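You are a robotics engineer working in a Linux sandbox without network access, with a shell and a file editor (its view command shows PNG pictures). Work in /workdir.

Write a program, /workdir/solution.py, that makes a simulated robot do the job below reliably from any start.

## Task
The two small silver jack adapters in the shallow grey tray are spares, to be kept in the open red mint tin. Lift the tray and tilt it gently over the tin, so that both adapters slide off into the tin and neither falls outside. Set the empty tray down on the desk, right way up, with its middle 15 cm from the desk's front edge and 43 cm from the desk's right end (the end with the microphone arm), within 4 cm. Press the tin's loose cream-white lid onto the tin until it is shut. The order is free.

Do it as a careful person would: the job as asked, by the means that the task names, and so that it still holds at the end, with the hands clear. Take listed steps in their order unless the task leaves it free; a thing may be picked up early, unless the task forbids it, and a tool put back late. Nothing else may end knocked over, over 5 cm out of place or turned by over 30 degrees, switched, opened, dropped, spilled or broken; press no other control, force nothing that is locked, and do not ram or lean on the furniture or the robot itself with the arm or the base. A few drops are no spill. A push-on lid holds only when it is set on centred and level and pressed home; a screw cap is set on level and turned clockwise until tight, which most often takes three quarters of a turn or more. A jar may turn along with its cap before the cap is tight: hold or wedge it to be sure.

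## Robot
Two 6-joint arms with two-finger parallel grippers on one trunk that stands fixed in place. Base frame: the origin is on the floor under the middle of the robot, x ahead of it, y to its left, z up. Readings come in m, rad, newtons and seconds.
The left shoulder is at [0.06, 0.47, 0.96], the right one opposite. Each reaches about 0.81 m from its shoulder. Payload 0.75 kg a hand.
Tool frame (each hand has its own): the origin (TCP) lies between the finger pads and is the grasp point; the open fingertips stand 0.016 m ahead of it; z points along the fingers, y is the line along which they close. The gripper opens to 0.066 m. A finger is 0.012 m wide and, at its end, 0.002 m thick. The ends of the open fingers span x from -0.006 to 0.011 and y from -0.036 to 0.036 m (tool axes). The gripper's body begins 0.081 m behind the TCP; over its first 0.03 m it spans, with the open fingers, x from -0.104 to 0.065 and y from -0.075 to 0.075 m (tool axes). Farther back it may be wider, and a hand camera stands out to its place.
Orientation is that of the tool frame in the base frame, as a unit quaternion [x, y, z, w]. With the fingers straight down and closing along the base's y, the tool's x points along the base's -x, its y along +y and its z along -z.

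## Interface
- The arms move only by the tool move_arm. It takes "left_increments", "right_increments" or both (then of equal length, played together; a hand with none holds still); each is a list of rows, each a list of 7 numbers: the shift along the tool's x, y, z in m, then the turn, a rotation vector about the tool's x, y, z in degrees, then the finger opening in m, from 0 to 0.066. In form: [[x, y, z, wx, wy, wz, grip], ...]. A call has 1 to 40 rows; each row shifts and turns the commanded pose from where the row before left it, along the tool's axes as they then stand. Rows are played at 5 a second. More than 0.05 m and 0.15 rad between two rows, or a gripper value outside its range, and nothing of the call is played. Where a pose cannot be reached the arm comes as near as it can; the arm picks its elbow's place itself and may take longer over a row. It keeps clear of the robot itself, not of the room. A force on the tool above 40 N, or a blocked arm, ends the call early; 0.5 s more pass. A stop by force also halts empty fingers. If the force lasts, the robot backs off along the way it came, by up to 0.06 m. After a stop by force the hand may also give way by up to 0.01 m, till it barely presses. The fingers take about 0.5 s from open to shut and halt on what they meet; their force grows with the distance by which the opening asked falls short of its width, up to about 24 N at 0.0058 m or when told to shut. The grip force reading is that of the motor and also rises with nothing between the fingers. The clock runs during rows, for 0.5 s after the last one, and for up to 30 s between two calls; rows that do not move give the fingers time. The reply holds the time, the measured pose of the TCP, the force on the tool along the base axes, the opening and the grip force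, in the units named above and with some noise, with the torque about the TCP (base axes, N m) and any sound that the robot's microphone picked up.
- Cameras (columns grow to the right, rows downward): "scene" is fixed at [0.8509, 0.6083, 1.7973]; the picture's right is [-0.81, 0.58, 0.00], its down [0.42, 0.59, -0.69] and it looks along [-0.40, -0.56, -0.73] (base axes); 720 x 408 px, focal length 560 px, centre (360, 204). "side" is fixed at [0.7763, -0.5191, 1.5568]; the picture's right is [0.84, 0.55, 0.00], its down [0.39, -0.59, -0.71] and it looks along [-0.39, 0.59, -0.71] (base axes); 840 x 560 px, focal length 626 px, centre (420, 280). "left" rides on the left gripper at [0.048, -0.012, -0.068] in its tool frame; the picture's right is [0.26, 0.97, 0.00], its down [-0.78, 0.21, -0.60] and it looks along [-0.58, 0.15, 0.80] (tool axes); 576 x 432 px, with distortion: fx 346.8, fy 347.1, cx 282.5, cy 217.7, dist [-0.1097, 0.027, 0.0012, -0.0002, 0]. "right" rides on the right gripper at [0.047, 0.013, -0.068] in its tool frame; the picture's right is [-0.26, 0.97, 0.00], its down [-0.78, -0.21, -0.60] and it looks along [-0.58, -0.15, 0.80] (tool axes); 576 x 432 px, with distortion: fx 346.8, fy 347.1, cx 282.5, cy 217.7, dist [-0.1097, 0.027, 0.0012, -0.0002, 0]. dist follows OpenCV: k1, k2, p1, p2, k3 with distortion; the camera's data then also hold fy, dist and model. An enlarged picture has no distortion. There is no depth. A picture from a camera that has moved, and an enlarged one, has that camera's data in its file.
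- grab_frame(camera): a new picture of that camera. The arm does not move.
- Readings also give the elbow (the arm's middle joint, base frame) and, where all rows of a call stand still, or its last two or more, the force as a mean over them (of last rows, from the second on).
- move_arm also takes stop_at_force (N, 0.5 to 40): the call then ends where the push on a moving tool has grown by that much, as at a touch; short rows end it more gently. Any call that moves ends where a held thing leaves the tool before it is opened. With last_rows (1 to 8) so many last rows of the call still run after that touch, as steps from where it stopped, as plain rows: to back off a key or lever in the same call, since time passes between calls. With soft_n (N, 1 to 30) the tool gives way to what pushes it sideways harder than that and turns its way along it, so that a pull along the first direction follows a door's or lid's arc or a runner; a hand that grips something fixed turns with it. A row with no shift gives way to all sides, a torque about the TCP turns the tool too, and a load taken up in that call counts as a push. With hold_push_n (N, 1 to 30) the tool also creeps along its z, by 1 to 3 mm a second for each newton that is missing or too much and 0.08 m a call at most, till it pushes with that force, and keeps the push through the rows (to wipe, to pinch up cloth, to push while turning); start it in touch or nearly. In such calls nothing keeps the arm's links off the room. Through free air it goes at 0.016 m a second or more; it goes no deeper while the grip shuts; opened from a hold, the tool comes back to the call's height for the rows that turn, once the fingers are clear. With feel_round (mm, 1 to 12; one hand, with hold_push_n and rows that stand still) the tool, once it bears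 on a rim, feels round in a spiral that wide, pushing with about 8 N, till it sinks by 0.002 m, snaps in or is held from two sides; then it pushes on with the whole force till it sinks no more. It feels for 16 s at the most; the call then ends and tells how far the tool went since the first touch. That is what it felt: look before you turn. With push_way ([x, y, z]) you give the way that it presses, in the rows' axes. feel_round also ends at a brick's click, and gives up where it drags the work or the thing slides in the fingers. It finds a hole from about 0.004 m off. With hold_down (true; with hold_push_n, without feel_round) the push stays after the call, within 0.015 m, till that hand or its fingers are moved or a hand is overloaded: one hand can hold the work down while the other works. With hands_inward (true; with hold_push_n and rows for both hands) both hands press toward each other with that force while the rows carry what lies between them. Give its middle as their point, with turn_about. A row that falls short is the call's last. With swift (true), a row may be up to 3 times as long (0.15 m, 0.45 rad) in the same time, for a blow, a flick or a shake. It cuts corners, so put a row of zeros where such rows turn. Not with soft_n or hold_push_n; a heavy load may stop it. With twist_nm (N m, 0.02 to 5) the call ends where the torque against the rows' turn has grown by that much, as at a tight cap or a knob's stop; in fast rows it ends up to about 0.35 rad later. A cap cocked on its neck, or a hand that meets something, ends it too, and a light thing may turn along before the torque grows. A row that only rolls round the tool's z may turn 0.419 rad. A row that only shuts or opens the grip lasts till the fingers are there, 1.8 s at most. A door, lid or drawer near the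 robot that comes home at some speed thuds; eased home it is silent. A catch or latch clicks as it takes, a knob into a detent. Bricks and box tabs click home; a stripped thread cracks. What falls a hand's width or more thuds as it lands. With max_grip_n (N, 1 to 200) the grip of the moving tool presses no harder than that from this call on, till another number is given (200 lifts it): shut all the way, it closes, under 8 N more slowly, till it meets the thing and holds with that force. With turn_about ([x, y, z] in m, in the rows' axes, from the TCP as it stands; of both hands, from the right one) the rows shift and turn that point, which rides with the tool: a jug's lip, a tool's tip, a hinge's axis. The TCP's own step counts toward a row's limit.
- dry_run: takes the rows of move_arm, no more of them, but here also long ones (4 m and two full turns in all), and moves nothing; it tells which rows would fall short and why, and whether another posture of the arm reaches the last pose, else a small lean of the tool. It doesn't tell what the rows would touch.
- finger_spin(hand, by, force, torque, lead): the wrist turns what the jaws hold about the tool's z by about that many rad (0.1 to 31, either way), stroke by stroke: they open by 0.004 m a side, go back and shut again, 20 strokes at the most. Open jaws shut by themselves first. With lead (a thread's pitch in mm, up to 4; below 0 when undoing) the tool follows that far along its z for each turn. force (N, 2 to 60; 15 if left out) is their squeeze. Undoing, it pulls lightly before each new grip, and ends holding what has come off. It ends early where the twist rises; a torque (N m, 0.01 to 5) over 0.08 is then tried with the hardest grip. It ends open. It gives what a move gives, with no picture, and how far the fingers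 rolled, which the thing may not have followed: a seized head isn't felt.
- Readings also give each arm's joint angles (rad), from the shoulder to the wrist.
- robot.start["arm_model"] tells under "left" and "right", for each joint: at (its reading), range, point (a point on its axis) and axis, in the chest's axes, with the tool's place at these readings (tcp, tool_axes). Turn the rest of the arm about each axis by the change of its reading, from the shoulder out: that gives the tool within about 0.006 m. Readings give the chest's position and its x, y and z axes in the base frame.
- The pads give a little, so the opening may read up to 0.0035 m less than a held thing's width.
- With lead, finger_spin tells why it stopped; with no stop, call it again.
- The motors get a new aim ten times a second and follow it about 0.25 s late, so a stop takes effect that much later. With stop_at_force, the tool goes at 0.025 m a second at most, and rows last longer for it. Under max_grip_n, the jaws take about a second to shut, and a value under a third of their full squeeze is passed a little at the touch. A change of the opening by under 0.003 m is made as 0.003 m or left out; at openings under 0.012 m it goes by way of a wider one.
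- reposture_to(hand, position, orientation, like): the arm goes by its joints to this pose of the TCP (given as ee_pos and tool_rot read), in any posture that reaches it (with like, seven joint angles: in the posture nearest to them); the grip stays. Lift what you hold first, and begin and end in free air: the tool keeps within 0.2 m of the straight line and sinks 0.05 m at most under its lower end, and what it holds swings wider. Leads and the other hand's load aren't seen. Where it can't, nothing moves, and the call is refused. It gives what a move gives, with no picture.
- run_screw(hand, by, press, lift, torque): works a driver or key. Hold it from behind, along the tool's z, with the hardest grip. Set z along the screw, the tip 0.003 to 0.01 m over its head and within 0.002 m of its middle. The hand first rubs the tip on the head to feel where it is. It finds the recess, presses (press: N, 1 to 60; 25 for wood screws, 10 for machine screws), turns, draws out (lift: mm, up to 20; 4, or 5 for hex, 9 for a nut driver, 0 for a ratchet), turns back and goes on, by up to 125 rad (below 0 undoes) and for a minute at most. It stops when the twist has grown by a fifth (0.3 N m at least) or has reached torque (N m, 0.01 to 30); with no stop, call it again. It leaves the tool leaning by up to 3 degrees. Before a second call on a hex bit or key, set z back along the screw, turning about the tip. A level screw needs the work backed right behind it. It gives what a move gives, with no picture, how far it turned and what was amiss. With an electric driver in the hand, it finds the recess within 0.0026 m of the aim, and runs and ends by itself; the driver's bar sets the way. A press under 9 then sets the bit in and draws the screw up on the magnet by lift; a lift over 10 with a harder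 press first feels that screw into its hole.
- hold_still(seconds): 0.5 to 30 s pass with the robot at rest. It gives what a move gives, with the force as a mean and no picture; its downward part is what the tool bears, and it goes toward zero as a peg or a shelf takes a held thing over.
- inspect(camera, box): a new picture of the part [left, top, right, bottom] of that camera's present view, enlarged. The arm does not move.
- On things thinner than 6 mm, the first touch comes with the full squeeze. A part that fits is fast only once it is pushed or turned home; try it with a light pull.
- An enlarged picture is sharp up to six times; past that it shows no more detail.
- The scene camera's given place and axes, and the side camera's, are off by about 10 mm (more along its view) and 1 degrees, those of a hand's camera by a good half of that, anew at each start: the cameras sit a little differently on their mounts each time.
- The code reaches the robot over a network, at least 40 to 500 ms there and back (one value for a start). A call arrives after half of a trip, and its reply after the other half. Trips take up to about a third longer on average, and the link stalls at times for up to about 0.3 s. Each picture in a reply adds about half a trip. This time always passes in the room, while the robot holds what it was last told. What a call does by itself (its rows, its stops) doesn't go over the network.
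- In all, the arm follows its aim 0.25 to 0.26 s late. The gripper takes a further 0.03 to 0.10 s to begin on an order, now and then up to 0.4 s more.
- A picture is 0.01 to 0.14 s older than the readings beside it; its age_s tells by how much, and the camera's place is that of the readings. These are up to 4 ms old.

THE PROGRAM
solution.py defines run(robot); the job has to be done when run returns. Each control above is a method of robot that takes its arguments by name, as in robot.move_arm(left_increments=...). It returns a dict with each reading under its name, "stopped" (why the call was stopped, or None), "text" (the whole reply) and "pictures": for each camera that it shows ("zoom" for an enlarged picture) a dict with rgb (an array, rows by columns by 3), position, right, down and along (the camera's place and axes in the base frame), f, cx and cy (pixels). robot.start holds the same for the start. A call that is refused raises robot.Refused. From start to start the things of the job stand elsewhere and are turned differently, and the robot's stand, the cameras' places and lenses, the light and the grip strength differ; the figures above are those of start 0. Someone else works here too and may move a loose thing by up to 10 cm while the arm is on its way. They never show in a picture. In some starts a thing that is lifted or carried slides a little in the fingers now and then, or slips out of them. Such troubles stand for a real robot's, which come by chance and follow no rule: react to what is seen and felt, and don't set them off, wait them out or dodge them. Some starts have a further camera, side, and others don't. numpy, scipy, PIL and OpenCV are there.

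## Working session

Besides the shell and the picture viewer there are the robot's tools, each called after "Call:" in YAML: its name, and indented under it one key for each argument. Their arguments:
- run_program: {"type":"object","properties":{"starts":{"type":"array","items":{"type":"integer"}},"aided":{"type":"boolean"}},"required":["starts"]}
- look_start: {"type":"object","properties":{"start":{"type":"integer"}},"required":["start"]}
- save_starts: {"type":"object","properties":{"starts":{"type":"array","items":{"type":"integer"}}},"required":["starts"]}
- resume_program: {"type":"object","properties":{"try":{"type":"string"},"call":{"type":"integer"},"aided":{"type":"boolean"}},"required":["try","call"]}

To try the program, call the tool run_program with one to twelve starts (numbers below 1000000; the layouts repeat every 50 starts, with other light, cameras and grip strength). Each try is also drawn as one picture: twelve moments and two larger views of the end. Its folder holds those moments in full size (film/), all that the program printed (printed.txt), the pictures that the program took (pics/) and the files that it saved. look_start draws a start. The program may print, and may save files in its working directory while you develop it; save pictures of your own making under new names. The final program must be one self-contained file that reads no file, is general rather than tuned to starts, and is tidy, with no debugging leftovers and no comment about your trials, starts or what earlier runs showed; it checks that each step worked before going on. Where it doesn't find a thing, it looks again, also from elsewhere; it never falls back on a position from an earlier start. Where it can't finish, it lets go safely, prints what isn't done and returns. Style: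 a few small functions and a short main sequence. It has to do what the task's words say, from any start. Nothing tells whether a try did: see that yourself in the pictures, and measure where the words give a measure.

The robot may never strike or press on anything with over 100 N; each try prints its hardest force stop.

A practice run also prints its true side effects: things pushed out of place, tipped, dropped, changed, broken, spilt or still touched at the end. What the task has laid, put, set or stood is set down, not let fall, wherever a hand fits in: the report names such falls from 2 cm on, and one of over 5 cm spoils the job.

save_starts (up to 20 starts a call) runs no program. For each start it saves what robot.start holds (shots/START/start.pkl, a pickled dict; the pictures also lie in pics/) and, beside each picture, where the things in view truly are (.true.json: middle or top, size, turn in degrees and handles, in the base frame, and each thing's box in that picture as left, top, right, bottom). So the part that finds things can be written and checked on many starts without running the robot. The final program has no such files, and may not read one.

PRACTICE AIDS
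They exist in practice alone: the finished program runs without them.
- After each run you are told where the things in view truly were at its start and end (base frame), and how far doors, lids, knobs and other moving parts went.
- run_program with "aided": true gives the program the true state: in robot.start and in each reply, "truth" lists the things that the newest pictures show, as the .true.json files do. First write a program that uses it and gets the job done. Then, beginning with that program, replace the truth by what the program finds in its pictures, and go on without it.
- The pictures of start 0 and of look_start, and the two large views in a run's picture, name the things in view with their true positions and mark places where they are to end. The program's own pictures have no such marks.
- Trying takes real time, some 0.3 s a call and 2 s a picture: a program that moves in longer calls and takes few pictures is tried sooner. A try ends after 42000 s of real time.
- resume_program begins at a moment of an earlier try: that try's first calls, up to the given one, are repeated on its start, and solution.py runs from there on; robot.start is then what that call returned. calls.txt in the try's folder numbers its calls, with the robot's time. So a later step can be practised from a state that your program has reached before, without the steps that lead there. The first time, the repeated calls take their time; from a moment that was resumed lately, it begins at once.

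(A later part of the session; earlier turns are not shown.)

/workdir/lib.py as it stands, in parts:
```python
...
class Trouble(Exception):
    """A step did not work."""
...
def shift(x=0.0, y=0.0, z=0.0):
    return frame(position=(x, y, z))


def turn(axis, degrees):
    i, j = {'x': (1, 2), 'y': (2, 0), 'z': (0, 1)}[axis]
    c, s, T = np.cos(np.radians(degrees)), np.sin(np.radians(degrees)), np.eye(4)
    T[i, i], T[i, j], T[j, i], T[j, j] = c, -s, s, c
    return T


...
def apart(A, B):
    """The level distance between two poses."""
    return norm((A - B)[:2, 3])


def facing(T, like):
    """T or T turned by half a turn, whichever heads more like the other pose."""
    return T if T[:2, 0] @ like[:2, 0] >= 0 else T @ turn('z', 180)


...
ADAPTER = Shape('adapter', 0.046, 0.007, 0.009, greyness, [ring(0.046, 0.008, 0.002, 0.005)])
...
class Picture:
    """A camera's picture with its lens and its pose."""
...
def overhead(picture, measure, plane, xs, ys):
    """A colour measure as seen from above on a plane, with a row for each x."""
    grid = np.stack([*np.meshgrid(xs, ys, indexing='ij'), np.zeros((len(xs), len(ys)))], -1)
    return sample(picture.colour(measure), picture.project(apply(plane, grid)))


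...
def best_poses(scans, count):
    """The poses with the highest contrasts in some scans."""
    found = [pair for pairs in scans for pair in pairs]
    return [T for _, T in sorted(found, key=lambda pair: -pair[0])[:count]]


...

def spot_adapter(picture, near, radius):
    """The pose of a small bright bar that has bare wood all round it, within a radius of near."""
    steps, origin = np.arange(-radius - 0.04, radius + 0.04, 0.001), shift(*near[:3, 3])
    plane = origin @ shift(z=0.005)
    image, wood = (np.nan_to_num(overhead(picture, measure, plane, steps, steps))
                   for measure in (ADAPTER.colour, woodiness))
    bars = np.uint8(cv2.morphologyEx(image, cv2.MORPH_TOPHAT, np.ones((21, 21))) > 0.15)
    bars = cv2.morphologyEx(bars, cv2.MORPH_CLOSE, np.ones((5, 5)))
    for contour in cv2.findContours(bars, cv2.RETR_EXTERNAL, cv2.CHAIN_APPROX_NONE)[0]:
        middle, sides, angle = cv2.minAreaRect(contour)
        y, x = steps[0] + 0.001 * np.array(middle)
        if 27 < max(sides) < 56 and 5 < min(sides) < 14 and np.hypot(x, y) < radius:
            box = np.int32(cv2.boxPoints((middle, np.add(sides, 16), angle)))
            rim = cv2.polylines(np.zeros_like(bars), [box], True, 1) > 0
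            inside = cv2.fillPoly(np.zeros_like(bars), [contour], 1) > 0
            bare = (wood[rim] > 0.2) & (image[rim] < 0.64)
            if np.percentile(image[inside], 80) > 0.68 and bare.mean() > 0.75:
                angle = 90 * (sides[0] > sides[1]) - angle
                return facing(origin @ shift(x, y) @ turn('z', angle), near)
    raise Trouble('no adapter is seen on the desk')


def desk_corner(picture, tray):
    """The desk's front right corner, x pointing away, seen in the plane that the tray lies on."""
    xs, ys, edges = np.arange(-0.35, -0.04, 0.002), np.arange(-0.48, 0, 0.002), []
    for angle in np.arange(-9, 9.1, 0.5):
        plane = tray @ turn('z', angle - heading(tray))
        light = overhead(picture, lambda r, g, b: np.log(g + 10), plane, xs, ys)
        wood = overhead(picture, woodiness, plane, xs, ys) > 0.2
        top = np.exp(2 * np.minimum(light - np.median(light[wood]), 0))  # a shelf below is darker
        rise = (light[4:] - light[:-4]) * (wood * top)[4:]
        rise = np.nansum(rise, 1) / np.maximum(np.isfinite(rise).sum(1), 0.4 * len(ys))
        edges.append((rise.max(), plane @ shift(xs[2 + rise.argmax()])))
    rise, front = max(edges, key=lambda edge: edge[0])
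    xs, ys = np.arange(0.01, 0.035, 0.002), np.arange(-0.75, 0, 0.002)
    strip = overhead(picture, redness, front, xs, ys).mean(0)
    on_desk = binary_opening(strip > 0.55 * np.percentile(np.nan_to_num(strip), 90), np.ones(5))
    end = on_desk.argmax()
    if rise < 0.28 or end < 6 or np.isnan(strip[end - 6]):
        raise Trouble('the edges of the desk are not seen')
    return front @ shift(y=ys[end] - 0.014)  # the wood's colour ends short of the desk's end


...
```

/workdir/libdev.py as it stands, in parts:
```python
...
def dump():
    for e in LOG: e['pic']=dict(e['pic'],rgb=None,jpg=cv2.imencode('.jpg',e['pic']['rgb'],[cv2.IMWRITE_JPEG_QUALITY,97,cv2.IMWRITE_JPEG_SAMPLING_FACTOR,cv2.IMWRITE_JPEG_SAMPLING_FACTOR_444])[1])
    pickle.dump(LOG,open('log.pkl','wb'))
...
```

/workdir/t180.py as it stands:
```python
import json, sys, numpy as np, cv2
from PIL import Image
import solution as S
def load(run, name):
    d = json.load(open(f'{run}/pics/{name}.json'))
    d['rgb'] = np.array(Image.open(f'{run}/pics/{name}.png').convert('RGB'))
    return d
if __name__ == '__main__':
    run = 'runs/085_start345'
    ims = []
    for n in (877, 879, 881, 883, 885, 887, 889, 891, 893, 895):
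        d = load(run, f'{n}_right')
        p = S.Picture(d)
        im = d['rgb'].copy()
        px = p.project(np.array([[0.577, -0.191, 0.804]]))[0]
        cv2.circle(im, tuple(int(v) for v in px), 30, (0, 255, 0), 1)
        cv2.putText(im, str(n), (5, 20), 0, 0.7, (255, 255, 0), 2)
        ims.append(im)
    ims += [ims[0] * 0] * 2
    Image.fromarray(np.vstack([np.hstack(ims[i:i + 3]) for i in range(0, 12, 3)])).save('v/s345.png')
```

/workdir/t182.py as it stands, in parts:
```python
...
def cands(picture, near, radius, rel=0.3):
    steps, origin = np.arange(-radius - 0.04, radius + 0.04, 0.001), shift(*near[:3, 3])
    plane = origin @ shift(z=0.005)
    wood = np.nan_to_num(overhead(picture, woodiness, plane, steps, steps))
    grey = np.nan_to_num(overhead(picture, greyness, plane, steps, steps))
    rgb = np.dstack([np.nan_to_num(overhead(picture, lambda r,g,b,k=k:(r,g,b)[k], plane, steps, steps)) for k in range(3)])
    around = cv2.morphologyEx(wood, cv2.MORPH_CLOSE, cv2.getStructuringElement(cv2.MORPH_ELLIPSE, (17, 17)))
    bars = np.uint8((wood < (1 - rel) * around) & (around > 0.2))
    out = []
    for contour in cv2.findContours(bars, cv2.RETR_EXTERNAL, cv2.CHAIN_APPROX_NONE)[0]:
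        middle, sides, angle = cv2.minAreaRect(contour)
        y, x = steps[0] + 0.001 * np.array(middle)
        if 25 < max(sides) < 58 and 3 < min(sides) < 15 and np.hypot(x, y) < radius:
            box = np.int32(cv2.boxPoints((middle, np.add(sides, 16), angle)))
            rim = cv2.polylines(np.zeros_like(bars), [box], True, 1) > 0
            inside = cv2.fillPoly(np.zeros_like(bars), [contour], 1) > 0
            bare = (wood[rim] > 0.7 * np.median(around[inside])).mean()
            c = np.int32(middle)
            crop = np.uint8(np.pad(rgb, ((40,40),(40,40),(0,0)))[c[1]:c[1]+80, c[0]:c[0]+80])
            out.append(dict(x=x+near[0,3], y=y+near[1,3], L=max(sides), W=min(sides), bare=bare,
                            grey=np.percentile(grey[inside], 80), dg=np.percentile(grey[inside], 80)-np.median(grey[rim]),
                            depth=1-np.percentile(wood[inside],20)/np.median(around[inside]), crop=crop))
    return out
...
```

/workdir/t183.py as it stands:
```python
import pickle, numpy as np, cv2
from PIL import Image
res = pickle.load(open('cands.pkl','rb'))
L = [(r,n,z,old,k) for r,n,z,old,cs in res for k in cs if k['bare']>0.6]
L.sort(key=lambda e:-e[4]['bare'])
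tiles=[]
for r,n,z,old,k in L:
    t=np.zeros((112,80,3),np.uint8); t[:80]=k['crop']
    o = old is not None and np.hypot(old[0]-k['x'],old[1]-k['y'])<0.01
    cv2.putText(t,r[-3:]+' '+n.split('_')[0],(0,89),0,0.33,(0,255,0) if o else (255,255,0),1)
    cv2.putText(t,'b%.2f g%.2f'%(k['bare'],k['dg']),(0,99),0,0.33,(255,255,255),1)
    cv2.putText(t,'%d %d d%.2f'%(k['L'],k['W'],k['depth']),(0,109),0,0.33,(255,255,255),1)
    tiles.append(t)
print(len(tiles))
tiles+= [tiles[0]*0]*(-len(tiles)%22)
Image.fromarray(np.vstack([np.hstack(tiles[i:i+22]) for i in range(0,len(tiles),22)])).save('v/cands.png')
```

View /workdir/v/cands_a.png

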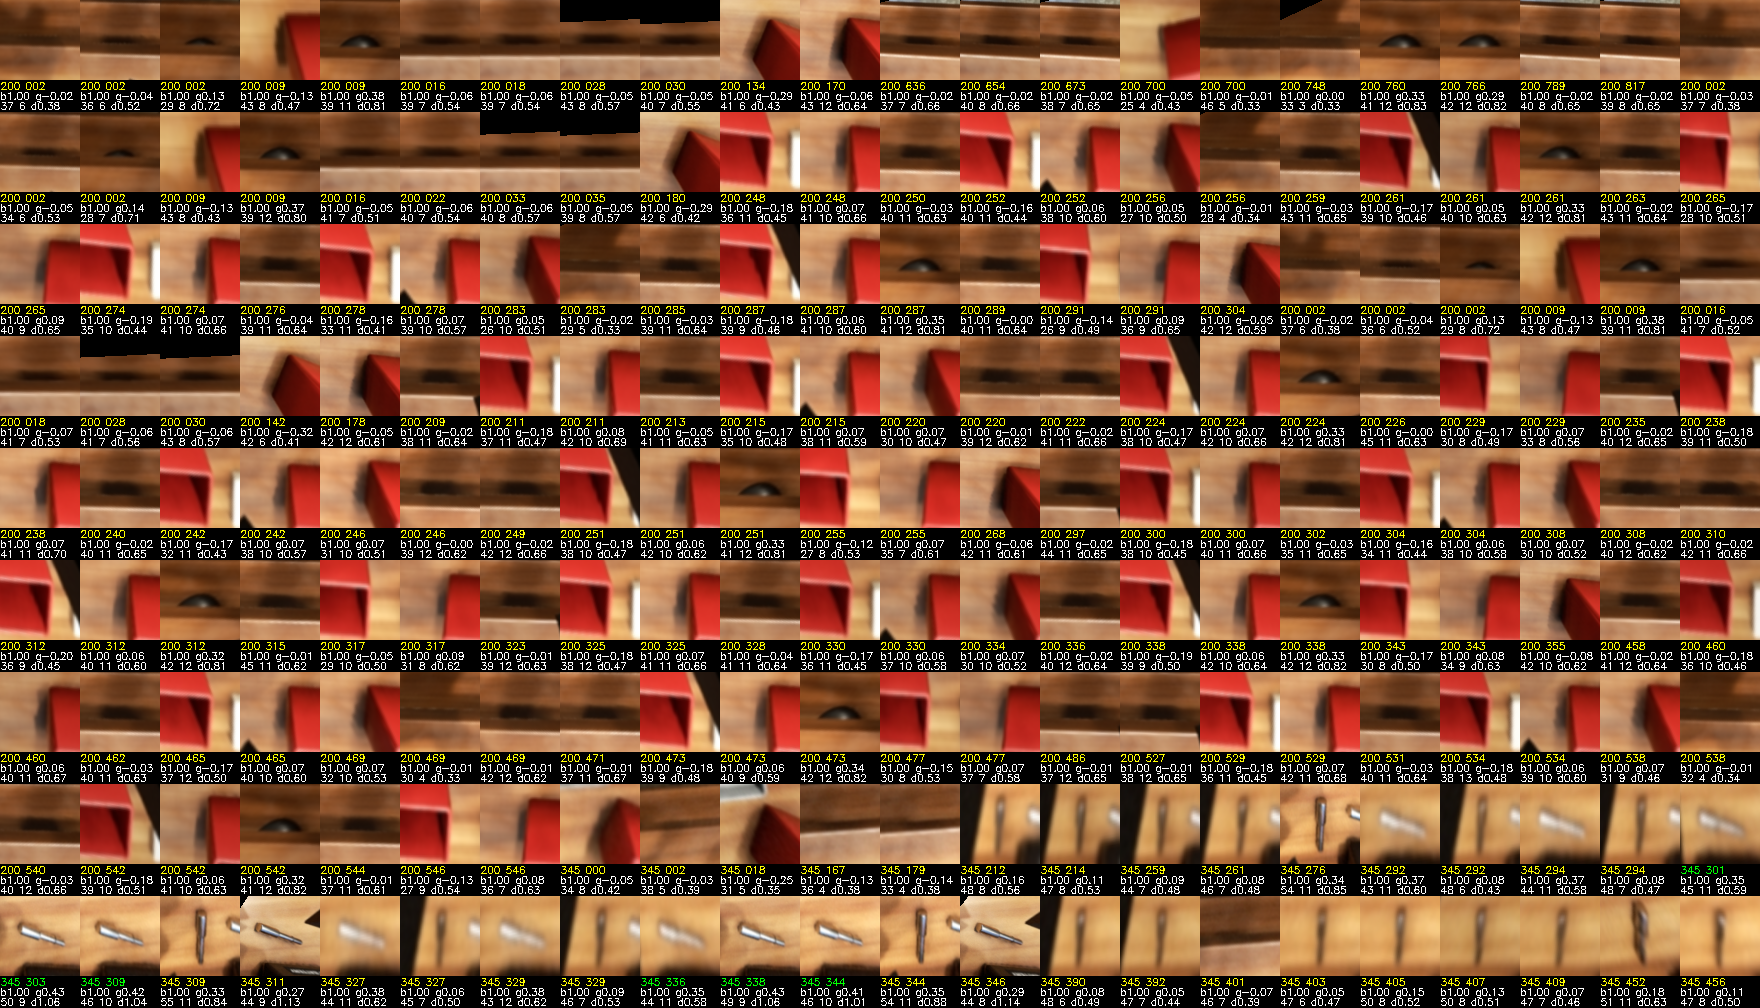

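```bash
cd /workdir && python3 - <<'EOF'
s=open('t182.py').read()
s=s.replace("    grey = np","    wood = wood * (np.nan_to_num(overhead(picture, redness, plane, steps, steps)) < 0.3)\n    grey = np",1)
s=s.replace("crop=crop))","crop=crop, around=np.median(around[inside]), adepth=np.mean((around-wood)[inside])))")
open('t182.py','w').write(s)
s=open('t183.py').read()
s=s.replace("if k['bare']>0.6]","if k['bare']>0.7 and k['x']>0.33]").replace("-e[4]['bare'])","-e[4]['adepth'])").replace("'%d %d d%.2f'%(k['L'],k['W'],k['depth'])","'%d %d %d %d'%(k['L'],k['W'],100*k['adepth'],100*k['x'])")
open('t183.py','w').write(s)
EOF
python3 t182.py; python3 t183.py
```

```text
822 706 506 30
253
```

View /workdir/v/cands.png

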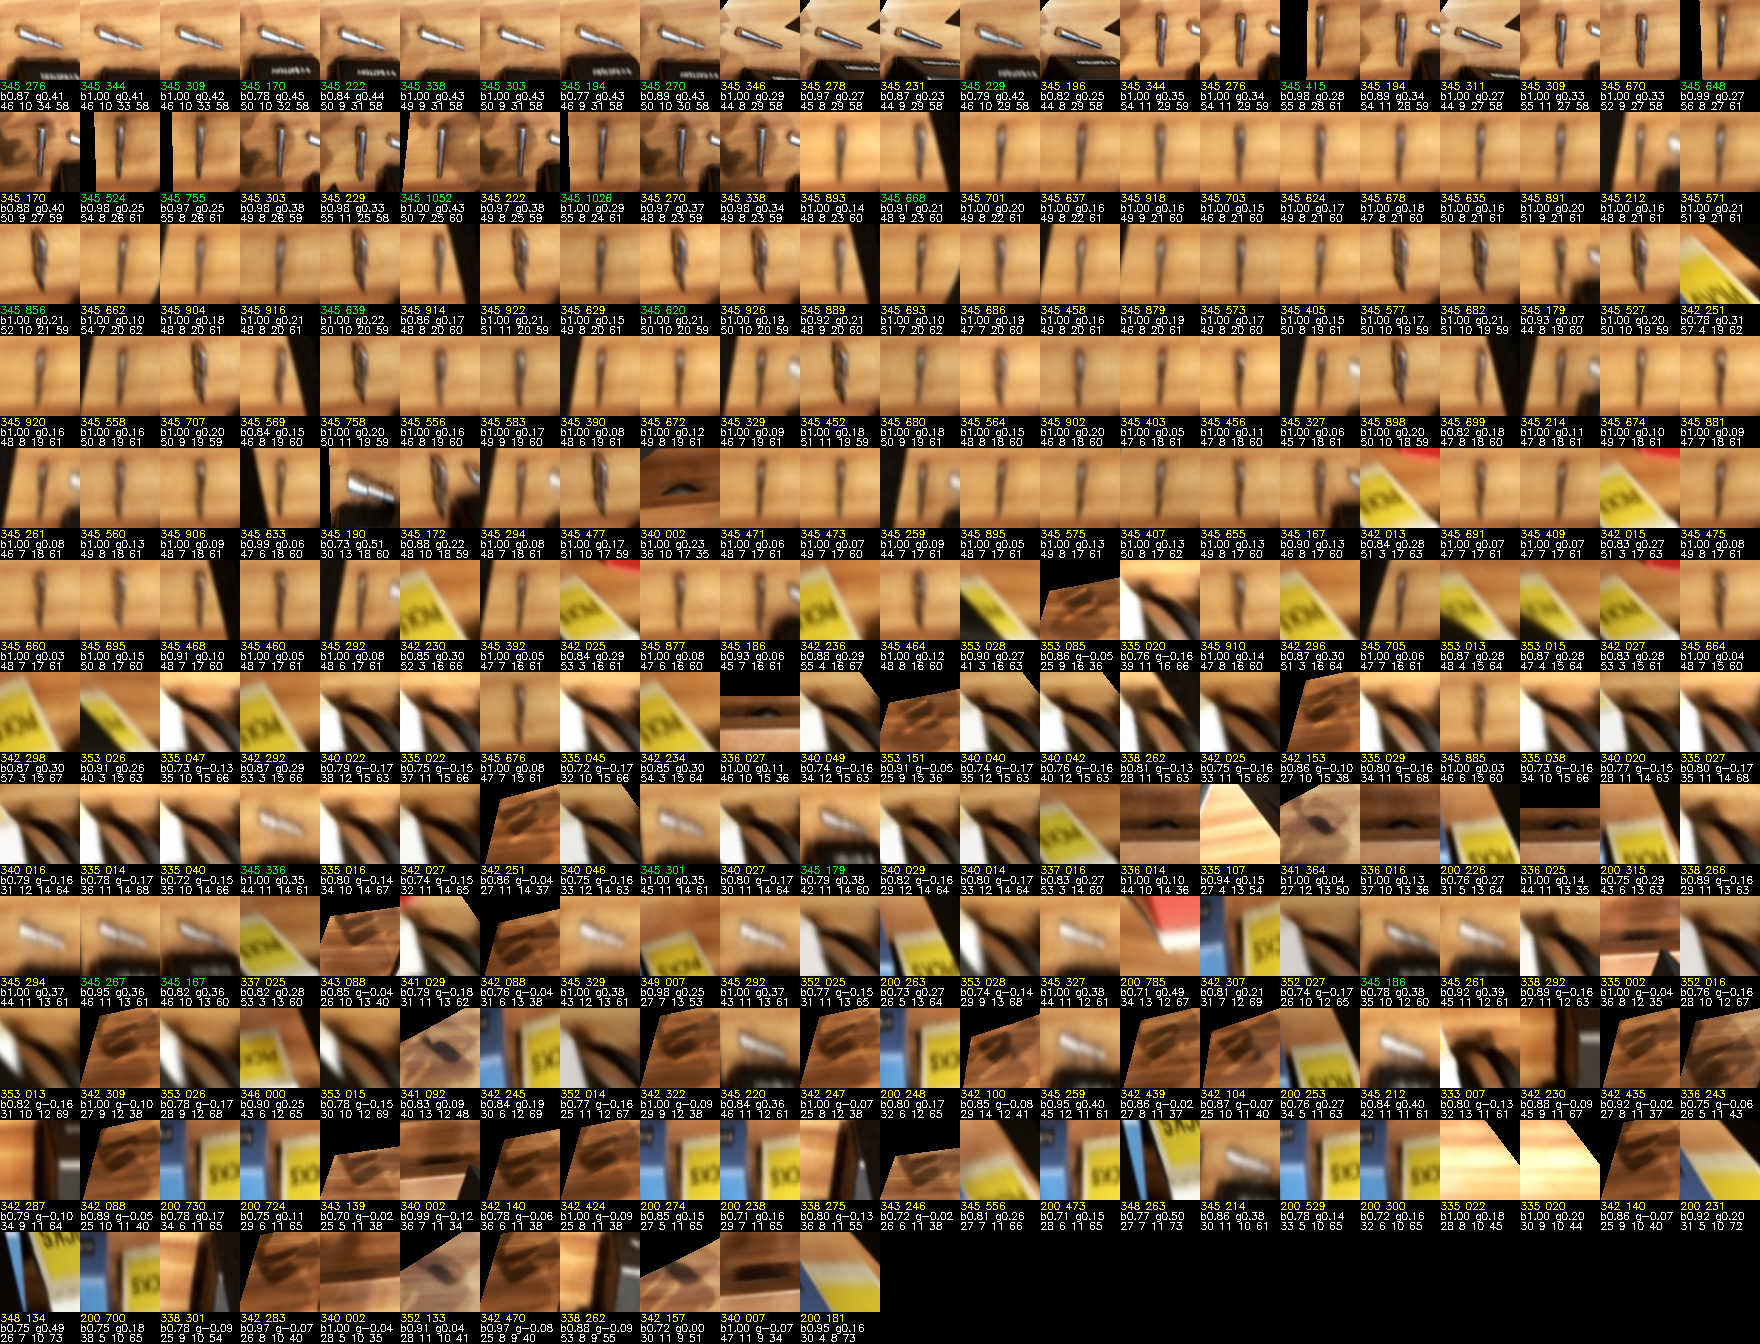

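```bash
cd /workdir && cp -r src src_v17b 2>/dev/null; cat > e1.py <<'EOF'
from ed import sub
s=open('src/b_vision.py').read()
a=s.index('def spot_adapter'); b=s.index('def desk_corner')
new='''def spot_adapter(picture, near, radius):
    """The pose of the clearest small grey bar with wood all round it, within a radius of near."""
    steps, origin = np.arange(-radius - 0.04, radius + 0.04, 0.001), shift(*near[:3, 3])
    grey, wood, red = (np.nan_to_num(overhead(picture, colour, origin @ shift(z=0.005), steps, steps))
                       for colour in (ADAPTER.colour, woodiness, redness))
    wood, found = wood * (red < 0.3), []
    bare = cv2.morphologyEx(wood, cv2.MORPH_CLOSE, cv2.getStructuringElement(cv2.MORPH_ELLIPSE, (17, 17)))
    bars = np.uint8((wood < 0.7 * bare) & (bare > 0.2))
    for contour in cv2.findContours(bars, cv2.RETR_EXTERNAL, cv2.CHAIN_APPROX_NONE)[0]:
        middle, sides, angle = cv2.minAreaRect(contour)
        y, x = steps[0] + 0.001 * np.array(middle)
        if 39 < max(sides) < 58 and 5.5 < min(sides) < 14 and np.hypot(x, y) < radius:
            box = np.int32(cv2.boxPoints((middle, np.add(sides, 16), angle)))
            rim = cv2.polylines(np.zeros_like(bars), [box], True, 1) > 0
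            inside = cv2.fillPoly(np.zeros_like(bars), [contour], 1) > 0
            if (np.mean(wood[rim] > 0.7 * np.median(bare[inside])) > 0.75
                    and np.percentile(grey[inside], 80) > np.median(grey[rim]) + 0.02):
                T = origin @ shift(x, y) @ turn('z', 90 * (sides[0] > sides[1]) - angle)
                found.append((np.mean(bare[inside]), facing(T, near)))
    if not found:
        raise Trouble('no adapter is seen on the desk')
    return best_poses([found], 1)[0]


'''
open('src/b_vision.py','w').write(s[:a]+new+s[b:])
EOF
python3 e1.py; cat src/[a-z]_*.py > lib.py; cat > t184.py <<'EOF'
import glob, os, pickle, numpy as np, cv2, sys
from PIL import Image
import lib as N, final_v17 as O
from t180 import load
def crop(p,T):
    steps=np.arange(-.04,.04,.001)
    return np.uint8(np.dstack([np.nan_to_num(N.overhead(p, lambda r,g,b,k=k:(r,g,b)[k], N.shift(*T[:3,3])@N.shift(z=.005), steps, steps)) for k in range(3)]))
tiles=[]
def tile(p,T,a,b,col):
    t=np.zeros((102,80,3),np.uint8); t[:80]=crop(p,T)
    d=T[:2,0]*20; cv2.line(t,(int(40-d[1]),int(40-d[0])),(int(40+d[1]),int(40+d[0])),(0,255,0),1)
    cv2.putText(t,a,(0,89),0,0.33,col,1); cv2.putText(t,b,(0,99),0,0.33,col,1); tiles.append(t)
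for f in sorted(glob.glob('runs/0[678]*/log.pkl')):
    L=pickle.load(open(f,'rb'))
    for i,e in enumerate(L):
        if e['tag']!='bar': continue
        d=dict(e['pic'],rgb=cv2.imdecode(e['pic']['jpg'],1)); p=N.Picture(d); p.pose=e['pose']
        near=N.shift(0.47,-0.13,0.8)
        r=[]
        for M in (O,N):
            try: r.append(M.spot_adapter(p,near,0.3))
            except M.Trouble: r.append(None)
        nm=f.split('/')[1]
        if r[1] is not None: tile(p,r[1],nm[:3]+'/'+nm[9:],'%d x%.2f'%(i,r[1][0,3]),(0,255,0) if r[0] is not None else (255,255,0))
        elif r[0] is not None: tile(p,r[0],nm[:3]+'/'+nm[9:],'%d x%.2f'%(i,r[0][0,3]),(255,0,0))
print(len(tiles))
tiles+= [tiles[0]*0]*(-len(tiles)%22)
Image.fromarray(np.vstack([np.hstack(tiles[i:i+22]) for i in range(0,len(tiles),22)])).save('v/cands.png')
EOF
time python3 t184.py
```

```text
68
real	1m1.555s
user	0m48.696s
sys	0m15.280s
```

View /workdir/v/cands.png

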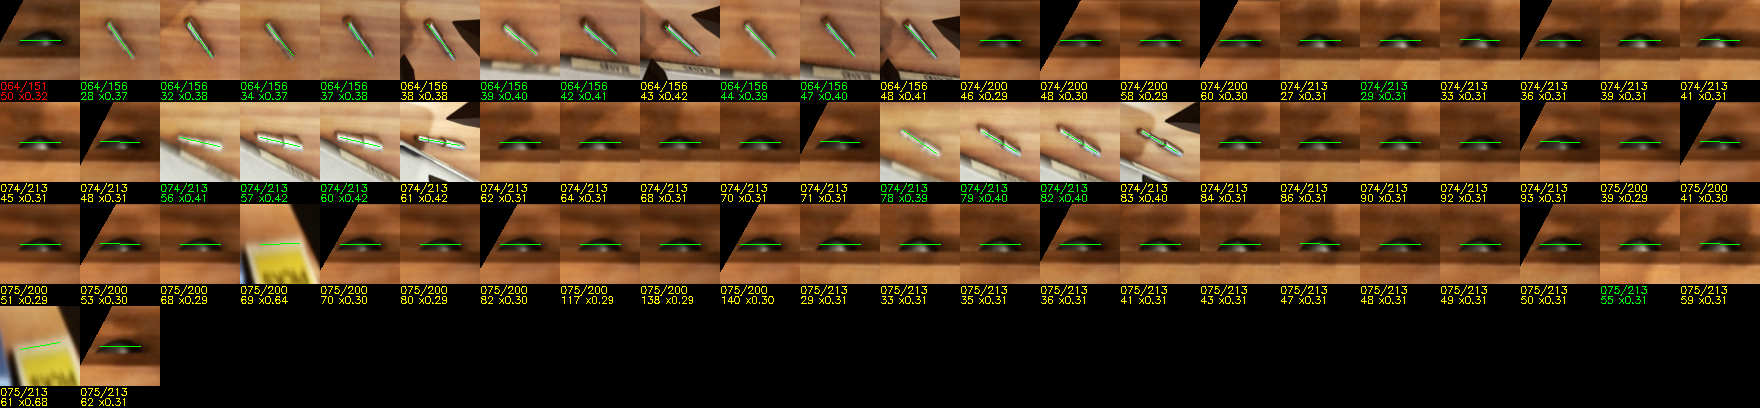

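```bash
cd /workdir && cat > t185.py <<'EOF'
import glob, os, pickle, numpy as np, cv2, sys
from lib import *
from t180 import load
def feats(picture, near, radius):
    steps, origin = np.arange(-radius - 0.04, radius + 0.04, 0.001), shift(*near[:3, 3])
    grey, wood, red, dark = (np.nan_to_num(overhead(picture, colour, origin @ shift(z=0.005), steps, steps))
                       for colour in (ADAPTER.colour, woodiness, redness, darkness))
    wood, found = wood * (abs(red) < 0.3), []
    bare = cv2.morphologyEx(wood, cv2.MORPH_CLOSE, cv2.getStructuringElement(cv2.MORPH_ELLIPSE, (17, 17)))
    bars = np.uint8((wood < 0.7 * bare) & (bare > 0.2))
    for contour in cv2.findContours(bars, cv2.RETR_EXTERNAL, cv2.CHAIN_APPROX_NONE)[0]:
        middle, sides, angle = cv2.minAreaRect(contour)
        y, x = steps[0] + 0.001 * np.array(middle)
        if 39 < max(sides) < 58 and 5.5 < min(sides) < 14 and np.hypot(x, y) < radius:
            box = np.int32(cv2.boxPoints((middle, np.add(sides, 16), angle)))
            rim = cv2.polylines(np.zeros_like(bars), [box], True, 1) > 0
            inside = cv2.fillPoly(np.zeros_like(bars), [contour], 1) > 0
            if (np.mean(wood[rim] > 0.7 * np.median(bare[inside])) > 0.75
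                    and np.percentile(grey[inside], 80) > np.median(grey[rim]) + 0.02):
                found.append((x+near[0,3], y+near[1,3], np.exp(-np.median(dark[inside]))-40, np.exp(-np.percentile(dark[inside],20))-40, np.exp(-np.median(dark[rim]))-40, np.mean(bare[inside])))
    return found
near=shift(0.47,-0.13,0.8); out=[]
for f in sorted(glob.glob('runs/0[678]*/log.pkl')):
    for i,e in enumerate(pickle.load(open(f,'rb'))):
        if e['tag']!='bar': continue
        p=Picture(dict(e['pic'],rgb=cv2.imdecode(e['pic']['jpg'],1))); p.pose=e['pose']
        out+=[(f.split('/')[1],i,*k) for k in feats(p,near,0.3)]
for r,n,z,old,cs in pickle.load(open('cands.pkl','rb')):
    if any(k['L']>37 and k['bare']>0.7 and k['dg']>0 for k in cs):
        out+=[(r,n,*k) for k in feats(Picture(load('runs/'+r,n)),near,0.3)]
pickle.dump(out,open('feats.pkl','wb'))
import itertools
key=lambda o:(o[0],round(o[2]*20)/20)
for k,g in itertools.groupby(sorted(out,key=key),key):
    a=np.array([o[2:] for o in g]); print(k,len(a),'y %.2f'%a[:,1].mean(),' '.join('%s %d-%d'%(n,a[:,i].min()*s,a[:,i].max()*s) for n,i,s in(('med',2,1),('p80',3,1),('rim',4,1),('bare',5,100))))
EOF
time python3 t185.py
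```

```text
('064_start156', 0.35) 2 y -0.32 med 119-136 p80 147-160 rim 161-167 bare 32-34
('064_start156', 0.4) 10 y -0.30 med 112-162 p80 143-188 rim 154-180 bare 27-36
('069_start200', 0.3) 2 y -0.34 med 41-43 p80 63-64 rim 108-113 bare 27-29
('074_start200', 0.3) 8 y -0.33 med 38-44 p80 57-66 rim 91-109 bare 24-27
('074_start213', 0.3) 21 y -0.36 med 37-50 p80 56-82 rim 72-118 bare 21-29
('074_start213', 0.4) 8 y -0.26 med 147-206 p80 183-240 rim 193-220 bare 30-34
('075_start200', 0.3) 23 y -0.33 med 36-45 p80 55-68 rim 90-114 bare 24-28
('075_start200', 0.65) 1 y -0.04 med 211-211 p80 216-216 rim 193-193 bare 40-40
('075_start213', 0.3) 13 y -0.35 med 39-47 p80 56-80 rim 77-121 bare 21-26
('075_start213', 0.7) 1 y -0.01 med 206-206 p80 209-209 rim 193-193 bare 36-36
('083_start336', 0.35) 3 y -0.39 med 40-50 p80 54-66 rim 98-116 bare 23-27
('083_start341', 0.5) 1 y -0.09 med 69-69 p80 81-81 rim 156-156 bare 22-22
('085_start345', 0.6) 132 y -0.15 med 86-218 p80 105-233 rim 154-237 bare 22-49
('085_start346', 0.65) 1 y 0.10 med 167-167 p80 185-185 rim 154-154 bare 39-39
real	1m8.164s
user	0m55.264s
sys	0m15.550s
```

```bash
cd /workdir && cat > e1.py <<'EOF'
s=open('src/b_vision.py').read()
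a=s.index('def spot_adapter'); b=s.index('def desk_corner')
new='''def bars_on(wood):
    """The gaps of an adapter's size in an overhead image of wood, with a cell for each mm.

    Yields each one's middle and heading, and the masks of its inside and of a rim round it.
    """
    disc = cv2.getStructuringElement(cv2.MORPH_ELLIPSE, (17, 17))
    bare = cv2.morphologyEx(wood, cv2.MORPH_CLOSE, disc)
    gaps = np.uint8((wood < 0.7 * bare) & (bare > 0.2))
    for contour in cv2.findContours(gaps, cv2.RETR_EXTERNAL, cv2.CHAIN_APPROX_NONE)[0]:
        middle, sides, angle = cv2.minAreaRect(contour)
        if 39 < max(sides) < 58 and 5.5 < min(sides) < 14:
            box = np.int32(cv2.boxPoints((middle, np.add(sides, 16), angle)))
            rim = cv2.polylines(np.zeros_like(gaps), [box], True, 1) > 0
            inside = cv2.fillPoly(np.zeros_like(gaps), [contour], 1) > 0
            if np.mean(wood[rim] > 0.7 * np.median(bare[inside])) > 0.75:
                yield np.flip(middle), 90 * (sides[0] > sides[1]) - angle, inside, rim


def spot_adapter(picture, near, radius):
    """The pose of the nearest bar on the desk that is greyer than the wood and not black."""
    steps, origin = np.arange(-radius - 0.04, radius + 0.04, 0.001), shift(*near[:3, 3])
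    plane = origin @ shift(z=0.005)
    wood, red, grey, dark = (np.nan_to_num(overhead(picture, measure, plane, steps, steps))
                             for measure in (woodiness, redness, ADAPTER.colour, darkness))
    bars = [facing(origin @ shift(*steps[0] + middle / 1000) @ turn('z', angle), near)
            for middle, angle, inside, rim in bars_on(wood * (np.abs(red) < 0.3))
            if np.percentile(grey[inside], 80) > np.median(grey[rim]) + 0.02
            and np.median(dark[inside]) < -4.7]
    T = min(bars, key=partial(apart, near), default=None)
    if T is None or apart(T, near) > radius:
        raise Trouble('no adapter is seen on the desk')
    return T


'''
open('src/b_vision.py','w').write(s[:a]+new+s[b:])
EOF
python3 e1.py; cat src/[a-z]_*.py > lib.py; python3 t184.py; ./mk.sh log
```

```text
24
```

View /workdir/v/cands.png

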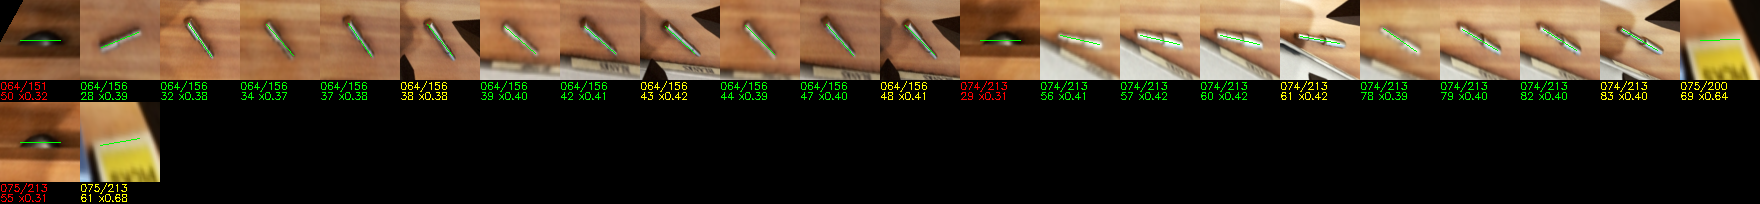

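Call:
run_program:
  starts: [345,213,156,200]
  aided: true

```text
start 345: the program ran to its end; ended at 380 s after 331 calls; force stops 0; side effects: none; picture: runs/086_start345/film.png
truly, at the start (base frame, m): badge blank tray middle [0.45, -0.13, 0.807], turned -90.0 degrees; mint tin middle [0.556, -0.031, 0.835], turned 62.0 degrees; jack adapter middle [0.45, -0.146, 0.809], turned -90.0 degrees; jack adapter middle [0.459, -0.121, 0.809], turned -90.0 degrees; studio desk top [0.47, 0.04, 0.8], turned -90.0 degrees; microphone boom middle [0.472, -0.286, 1.223], turned to 45.0 degrees (shut -5.0, open 45.0); mint tin lid middle [0.45, 0.15, 0.806], turned -90.0 degrees; headphones middle [0.471, 0.394, 0.842], turned -70.0 degrees
truly, at the end (base frame, m): badge blank tray middle [0.417, -0.245, 0.807], turned -114.0 degrees; mint tin middle [0.563, -0.029, 0.835], turned 61.0 degrees; jack adapter middle [0.549, -0.023, 0.808], turned 61.0 degrees; jack adapter middle [0.558, -0.033, 0.808], turned 57.0 degrees; studio desk top [0.47, 0.04, 0.8], turned -90.0 degrees; headphones middle [0.471, 0.394, 0.842], turned -70.0 degrees; microphone arm middle [0.344, -0.579, 0.965], turned to -20.0 degrees (shut -20.0, open 80.0); microphone boom middle [0.472, -0.286, 1.223], turned to 45.0 degrees (shut -5.0, open 45.0); computer mouse middle [0.39, -0.43, 0.679], turned -98.0 degrees; right arrow key middle [0.317, -0.041, 0.678], slid to -0.0 (shut 0.0, open 0.002); headphone lead middle [0.446, 0.573, 0.808]; down arrow key middle [0.317, -0.022, 0.678], slid to -0.0 (shut 0.0, open 0.002); computer keyboard middle [0.359, 0.12, 0.667], turned -90.0 degrees; left arrow key middle [0.317, -0.002, 0.678], slid to -0.0 (shut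 0.0, open 0.002); mint tin lid middle [0.563, -0.029, 0.876], turned -117.0 degrees; gate pedal footswitch middle [0.616, -0.142, 0.847], slid to -0.0 (shut 0.0, open 0.004)
truly, parts that move: microphone boom turns from -5 (shut) to 45 (open) degrees: 45 at the start, 45 to 45 on the way, 45 at the end; microphone arm turns from -20 (shut) to 80 (open) degrees: -20 at the start, -20 to -20 on the way, -20 at the end; right arrow key slides from 0 (shut) to 2 (open) mm: -0 at the start, -0 to -0 on the way, -0 at the end; function key slides from 0 (shut) to 2 (open) mm: -0 at the start, -0 to -0 on the way, -0 at the end; left alt key slides from 0 (shut) to 2 (open) mm: -0 at the start, -0 to -0 on the way, -0 at the end; space bar slides from 0 (shut) to 2 (open) mm: -0 at the start, -0 to -0 on the way, -0 at the end; left control key slides from 0 (shut) to 2 (open) mm: -0 at the start, -0 to -0 on the way, -0 at the end; left shift key slides from 0 (shut) to 2 (open) mm: -0 at the start, -0 to -0 on the way, -0 at the end
The job is done.

start 213: the program ran to its end; ended at 417 s after 337 calls; force stops 0; side effects: none; picture: runs/086_start213/film.png
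truly, at the start (base frame, m): badge blank tray middle [0.5, -0.13, 0.807], turned -90.0 degrees; mint tin middle [0.54, 0.013, 0.835], turned 37.0 degrees; jack adapter middle [0.5, -0.146, 0.809], turned -90.0 degrees; jack adapter middle [0.509, -0.121, 0.809], turned -90.0 degrees; studio desk top [0.52, 0.04, 0.8], turned -90.0 degrees; microphone boom middle [0.522, -0.286, 1.223], turned to 45.0 degrees (shut -5.0, open 45.0); mint tin lid middle [0.5, 0.15, 0.806], turned -90.0 degrees
truly, at the end (base frame, m): badge blank tray middle [0.479, -0.257, 0.807], turned -113.0 degrees; mint tin middle [0.531, 0.011, 0.835], turned 39.0 degrees; jack adapter middle [0.524, 0.026, 0.808], turned 38.0 degrees; jack adapter middle [0.538, 0.009, 0.808], turned 59.0 degrees; studio desk top [0.52, 0.04, 0.8], turned -90.0 degrees; headphones middle [0.521, 0.395, 0.842], turned -70.0 degrees; microphone arm middle [0.395, -0.579, 0.965], turned to -20.0 degrees (shut -20.0, open 80.0); microphone boom middle [0.522, -0.286, 1.223], turned to 45.0 degrees (shut -5.0, open 45.0); computer mouse middle [0.44, -0.43, 0.679], turned -98.0 degrees; right arrow key middle [0.367, -0.041, 0.678], slid to -0.0 (shut 0.0, open 0.002); down arrow key middle [0.367, -0.022, 0.678], slid to -0.0 (shut 0.0, open 0.002); up arrow key middle [0.387, -0.022, 0.678], slid to -0.0 (shut 0.0, open 0.002); mint tin lid middle [0.531, 0.011, 0.876], turned -143.0 degrees; computer keyboard middle [0.409, 0.12, 0.667], turned -90.0 degrees; headphone lead middle [0.495, 0.573, 0.808]
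truly, parts that move: microphone boom turns from -5 (shut) to 45 (open) degrees: 45 at the start, 45 to 45 on the way, 45 at the end; microphone arm turns from -20 (shut) to 80 (open) degrees: -20 at the start, -20 to -20 on the way, -20 at the end; function key slides from 0 (shut) to 2 (open) mm: -0 at the start, -0 to -0 on the way, -0 at the end; space bar slides from 0 (shut) to 2 (open) mm: -0 at the start, -0 to -0 on the way, -0 at the end; left alt key slides from 0 (shut) to 2 (open) mm: -0 at the start, -0 to -0 on the way, -0 at the end; left control key slides from 0 (shut) to 2 (open) mm: -0 at the start, -0 to -0 on the way, -0 at the end; right alt key slides from 0 (shut) to 2 (open) mm: -0 at the start, -0 to -0 on the way, -0 at the end; full stop key slides from 0 (shut) to 2 (open) mm: -0 at the start, -0 to -0 on the way, -0 at the end
The job is done.

start 156: the program ran to its end; ended at 761 s after 516 calls; force stops 0; side effects: none; picture: runs/086_start156/film.png
truly, at the start (base frame, m): badge blank tray middle [0.45, -0.18, 0.807], turned -90.0 degrees; mint tin middle [0.587, -0.015, 0.835], turned 36.0 degrees; jack adapter middle [0.45, -0.196, 0.809], turned -90.0 degrees; jack adapter middle [0.459, -0.171, 0.809], turned -90.0 degrees; studio desk top [0.47, -0.01, 0.8], turned -90.0 degrees; microphone boom middle [0.472, -0.336, 1.223], turned to 45.0 degrees (shut -5.0, open 45.0); mint tin lid middle [0.45, 0.1, 0.806], turned -90.0 degrees; headphones middle [0.471, 0.344, 0.842], turned -70.0 degrees; gate pedal footswitch middle [0.616, -0.192, 0.847], slid to -0.0 (shut 0.0, open 0.004)
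truly, at the end (base frame, m): badge blank tray middle [0.44, -0.288, 0.807], turned -113.0 degrees; mint tin middle [0.579, -0.015, 0.835], turned 37.0 degrees; jack adapter middle [0.58, -0.006, 0.808], turned 36.0 degrees; jack adapter middle [0.589, -0.008, 0.815], turned 87.0 degrees; studio desk top [0.47, -0.01, 0.8], turned -90.0 degrees; headphones middle [0.471, 0.344, 0.842], turned -70.0 degrees; right arrow key middle [0.317, -0.091, 0.678], slid to -0.0 (shut 0.0, open 0.002); microphone boom middle [0.472, -0.336, 1.223], turned to 45.0 degrees (shut -5.0, open 45.0); down arrow key middle [0.317, -0.072, 0.678], slid to -0.0 (shut 0.0, open 0.002); microphone arm middle [0.344, -0.629, 0.965], turned to -20.0 degrees (shut -20.0, open 80.0); up arrow key middle [0.337, -0.072, 0.678], slid to -0.0 (shut 0.0, open 0.002); headphone lead middle [0.446, 0.523, 0.808]; left arrow key middle [0.317, -0.052, 0.678], slid to -0.0 (shut 0.0, open 0.002); gate pedal footswitch middle [0.616, -0.192, 0.847], slid to -0.0 (shut 0.0, open 0.004); computer keyboard middle [0.359, 0.07, 0.667], turned -90.0 degrees
truly, parts that move: microphone boom turns from -5 (shut) to 45 (open) degrees: 45 at the start, 45 to 45 on the way, 45 at the end; gate pedal footswitch slides from 0 (shut) to 4 (open) mm: -0 at the start, -0 to -0 on the way, -0 at the end; right arrow key slides from 0 (shut) to 2 (open) mm: -0 at the start, -0 to -0 on the way, -0 at the end; down arrow key slides from 0 (shut) to 2 (open) mm: -0 at the start, -0 to -0 on the way, -0 at the end; left arrow key slides from 0 (shut) to 2 (open) mm: -0 at the start, -0 to -0 on the way, -0 at the end; up arrow key slides from 0 (shut) to 2 (open) mm: -0 at the start, -0 to -0 on the way, -0 at the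 end; right control key slides from 0 (shut) to 2 (open) mm: -0 at the start, -0 to -0 on the way, -0 at the end; left alt key slides from 0 (shut) to 2 (open) mm: -0 at the start, -0 to -0 on the way, -0 at the end
Trouble: the right arm has stopped in row 5 (right hand): the held thing left the tool; the commanded pose is now the measured one.
The job is done.

start 200: the program ran to its end; ended at 788 s after 702 calls; force stops 0; side effects: none; picture: runs/086_start200/film.png
truly, at the start (base frame, m): badge blank tray middle [0.5, -0.18, 0.807], turned -90.0 degrees; mint tin middle [0.623, 0.044, 0.835], turned 93.0 degrees; jack adapter middle [0.5, -0.196, 0.809], turned -90.0 degrees; jack adapter middle [0.509, -0.171, 0.809], turned -90.0 degrees; studio desk top [0.52, -0.01, 0.8], turned -90.0 degrees; microphone boom middle [0.522, -0.336, 1.223], turned to 45.0 degrees (shut -5.0, open 45.0); mint tin lid middle [0.5, 0.1, 0.806], turned -90.0 degrees; headphones middle [0.521, 0.344, 0.842], turned -70.0 degrees
truly, at the end (base frame, m): badge blank tray middle [0.492, -0.292, 0.807], turned -111.0 degrees; mint tin middle [0.616, 0.044, 0.835], turned 120.0 degrees; jack adapter middle [0.618, 0.05, 0.808], turned 129.0 degrees; jack adapter middle [0.191, -0.027, 0.05], turned -113.0 degrees; studio desk top [0.52, -0.01, 0.8], turned -90.0 degrees; headphones middle [0.521, 0.344, 0.842], turned -70.0 degrees; right arrow key middle [0.367, -0.091, 0.678], slid to -0.0 (shut 0.0, open 0.002); microphone arm middle [0.394, -0.629, 0.965], turned to -20.0 degrees (shut -20.0, open 80.0); down arrow key middle [0.367, -0.072, 0.678], slid to -0.0 (shut 0.0, open 0.002); microphone boom middle [0.522, -0.336, 1.223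], turned to 45.0 degrees (shut -5.0, open 45.0); headphone lead middle [0.496, 0.523, 0.808]; up arrow key middle [0.387, -0.072, 0.678], slid to -0.0 (shut 0.0, open 0.002); left arrow key middle [0.367, -0.052, 0.678], slid to -0.0 (shut 0.0, open 0.002); computer mouse middle [0.44, -0.48, 0.679], turned -98.0 degrees; right shift key middle [0.391, -0.006, 0.678], slid to -0.0 (shut 0.0, open 0.002); enter key middle [0.412, -0.013, 0.678], slid to -0.0 (shut 0.0, open 0.002)
truly, parts that move: microphone boom turns from -5 (shut) to 45 (open) degrees: 45 at the start, 45 to 45 on the way, 45 at the end; left alt key slides from 0 (shut) to 2 (open) mm: -0 at the start, -0 to -0 on the way, -0 at the end; function key slides from 0 (shut) to 2 (open) mm: -0 at the start, -0 to -0 on the way, -0 at the end; left control key slides from 0 (shut) to 2 (open) mm: -0 at the start, -0 to -0 on the way, -0 at the end; space bar slides from 0 (shut) to 2 (open) mm: -0 at the start, -0 to -0 on the way, -0 at the end; right alt key slides from 0 (shut) to 2 (open) mm: -0 at the start, -0 to -0 on the way, -0 at the end; slash key slides from 0 (shut) to 2 (open) mm: -0 at the start, -0 to -0 on the way, -0 at the end; right arrow key slides from 0 (shut) to 2 (open) mm: -0 at the start, -0 to -0 on the way, -0 at the end
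Trouble: the right arm has stopped in row 5 (right hand): the held thing left the tool; the commanded pose is now the measured one.
Trouble: the tin does not get back to its place.
The job is done.
```

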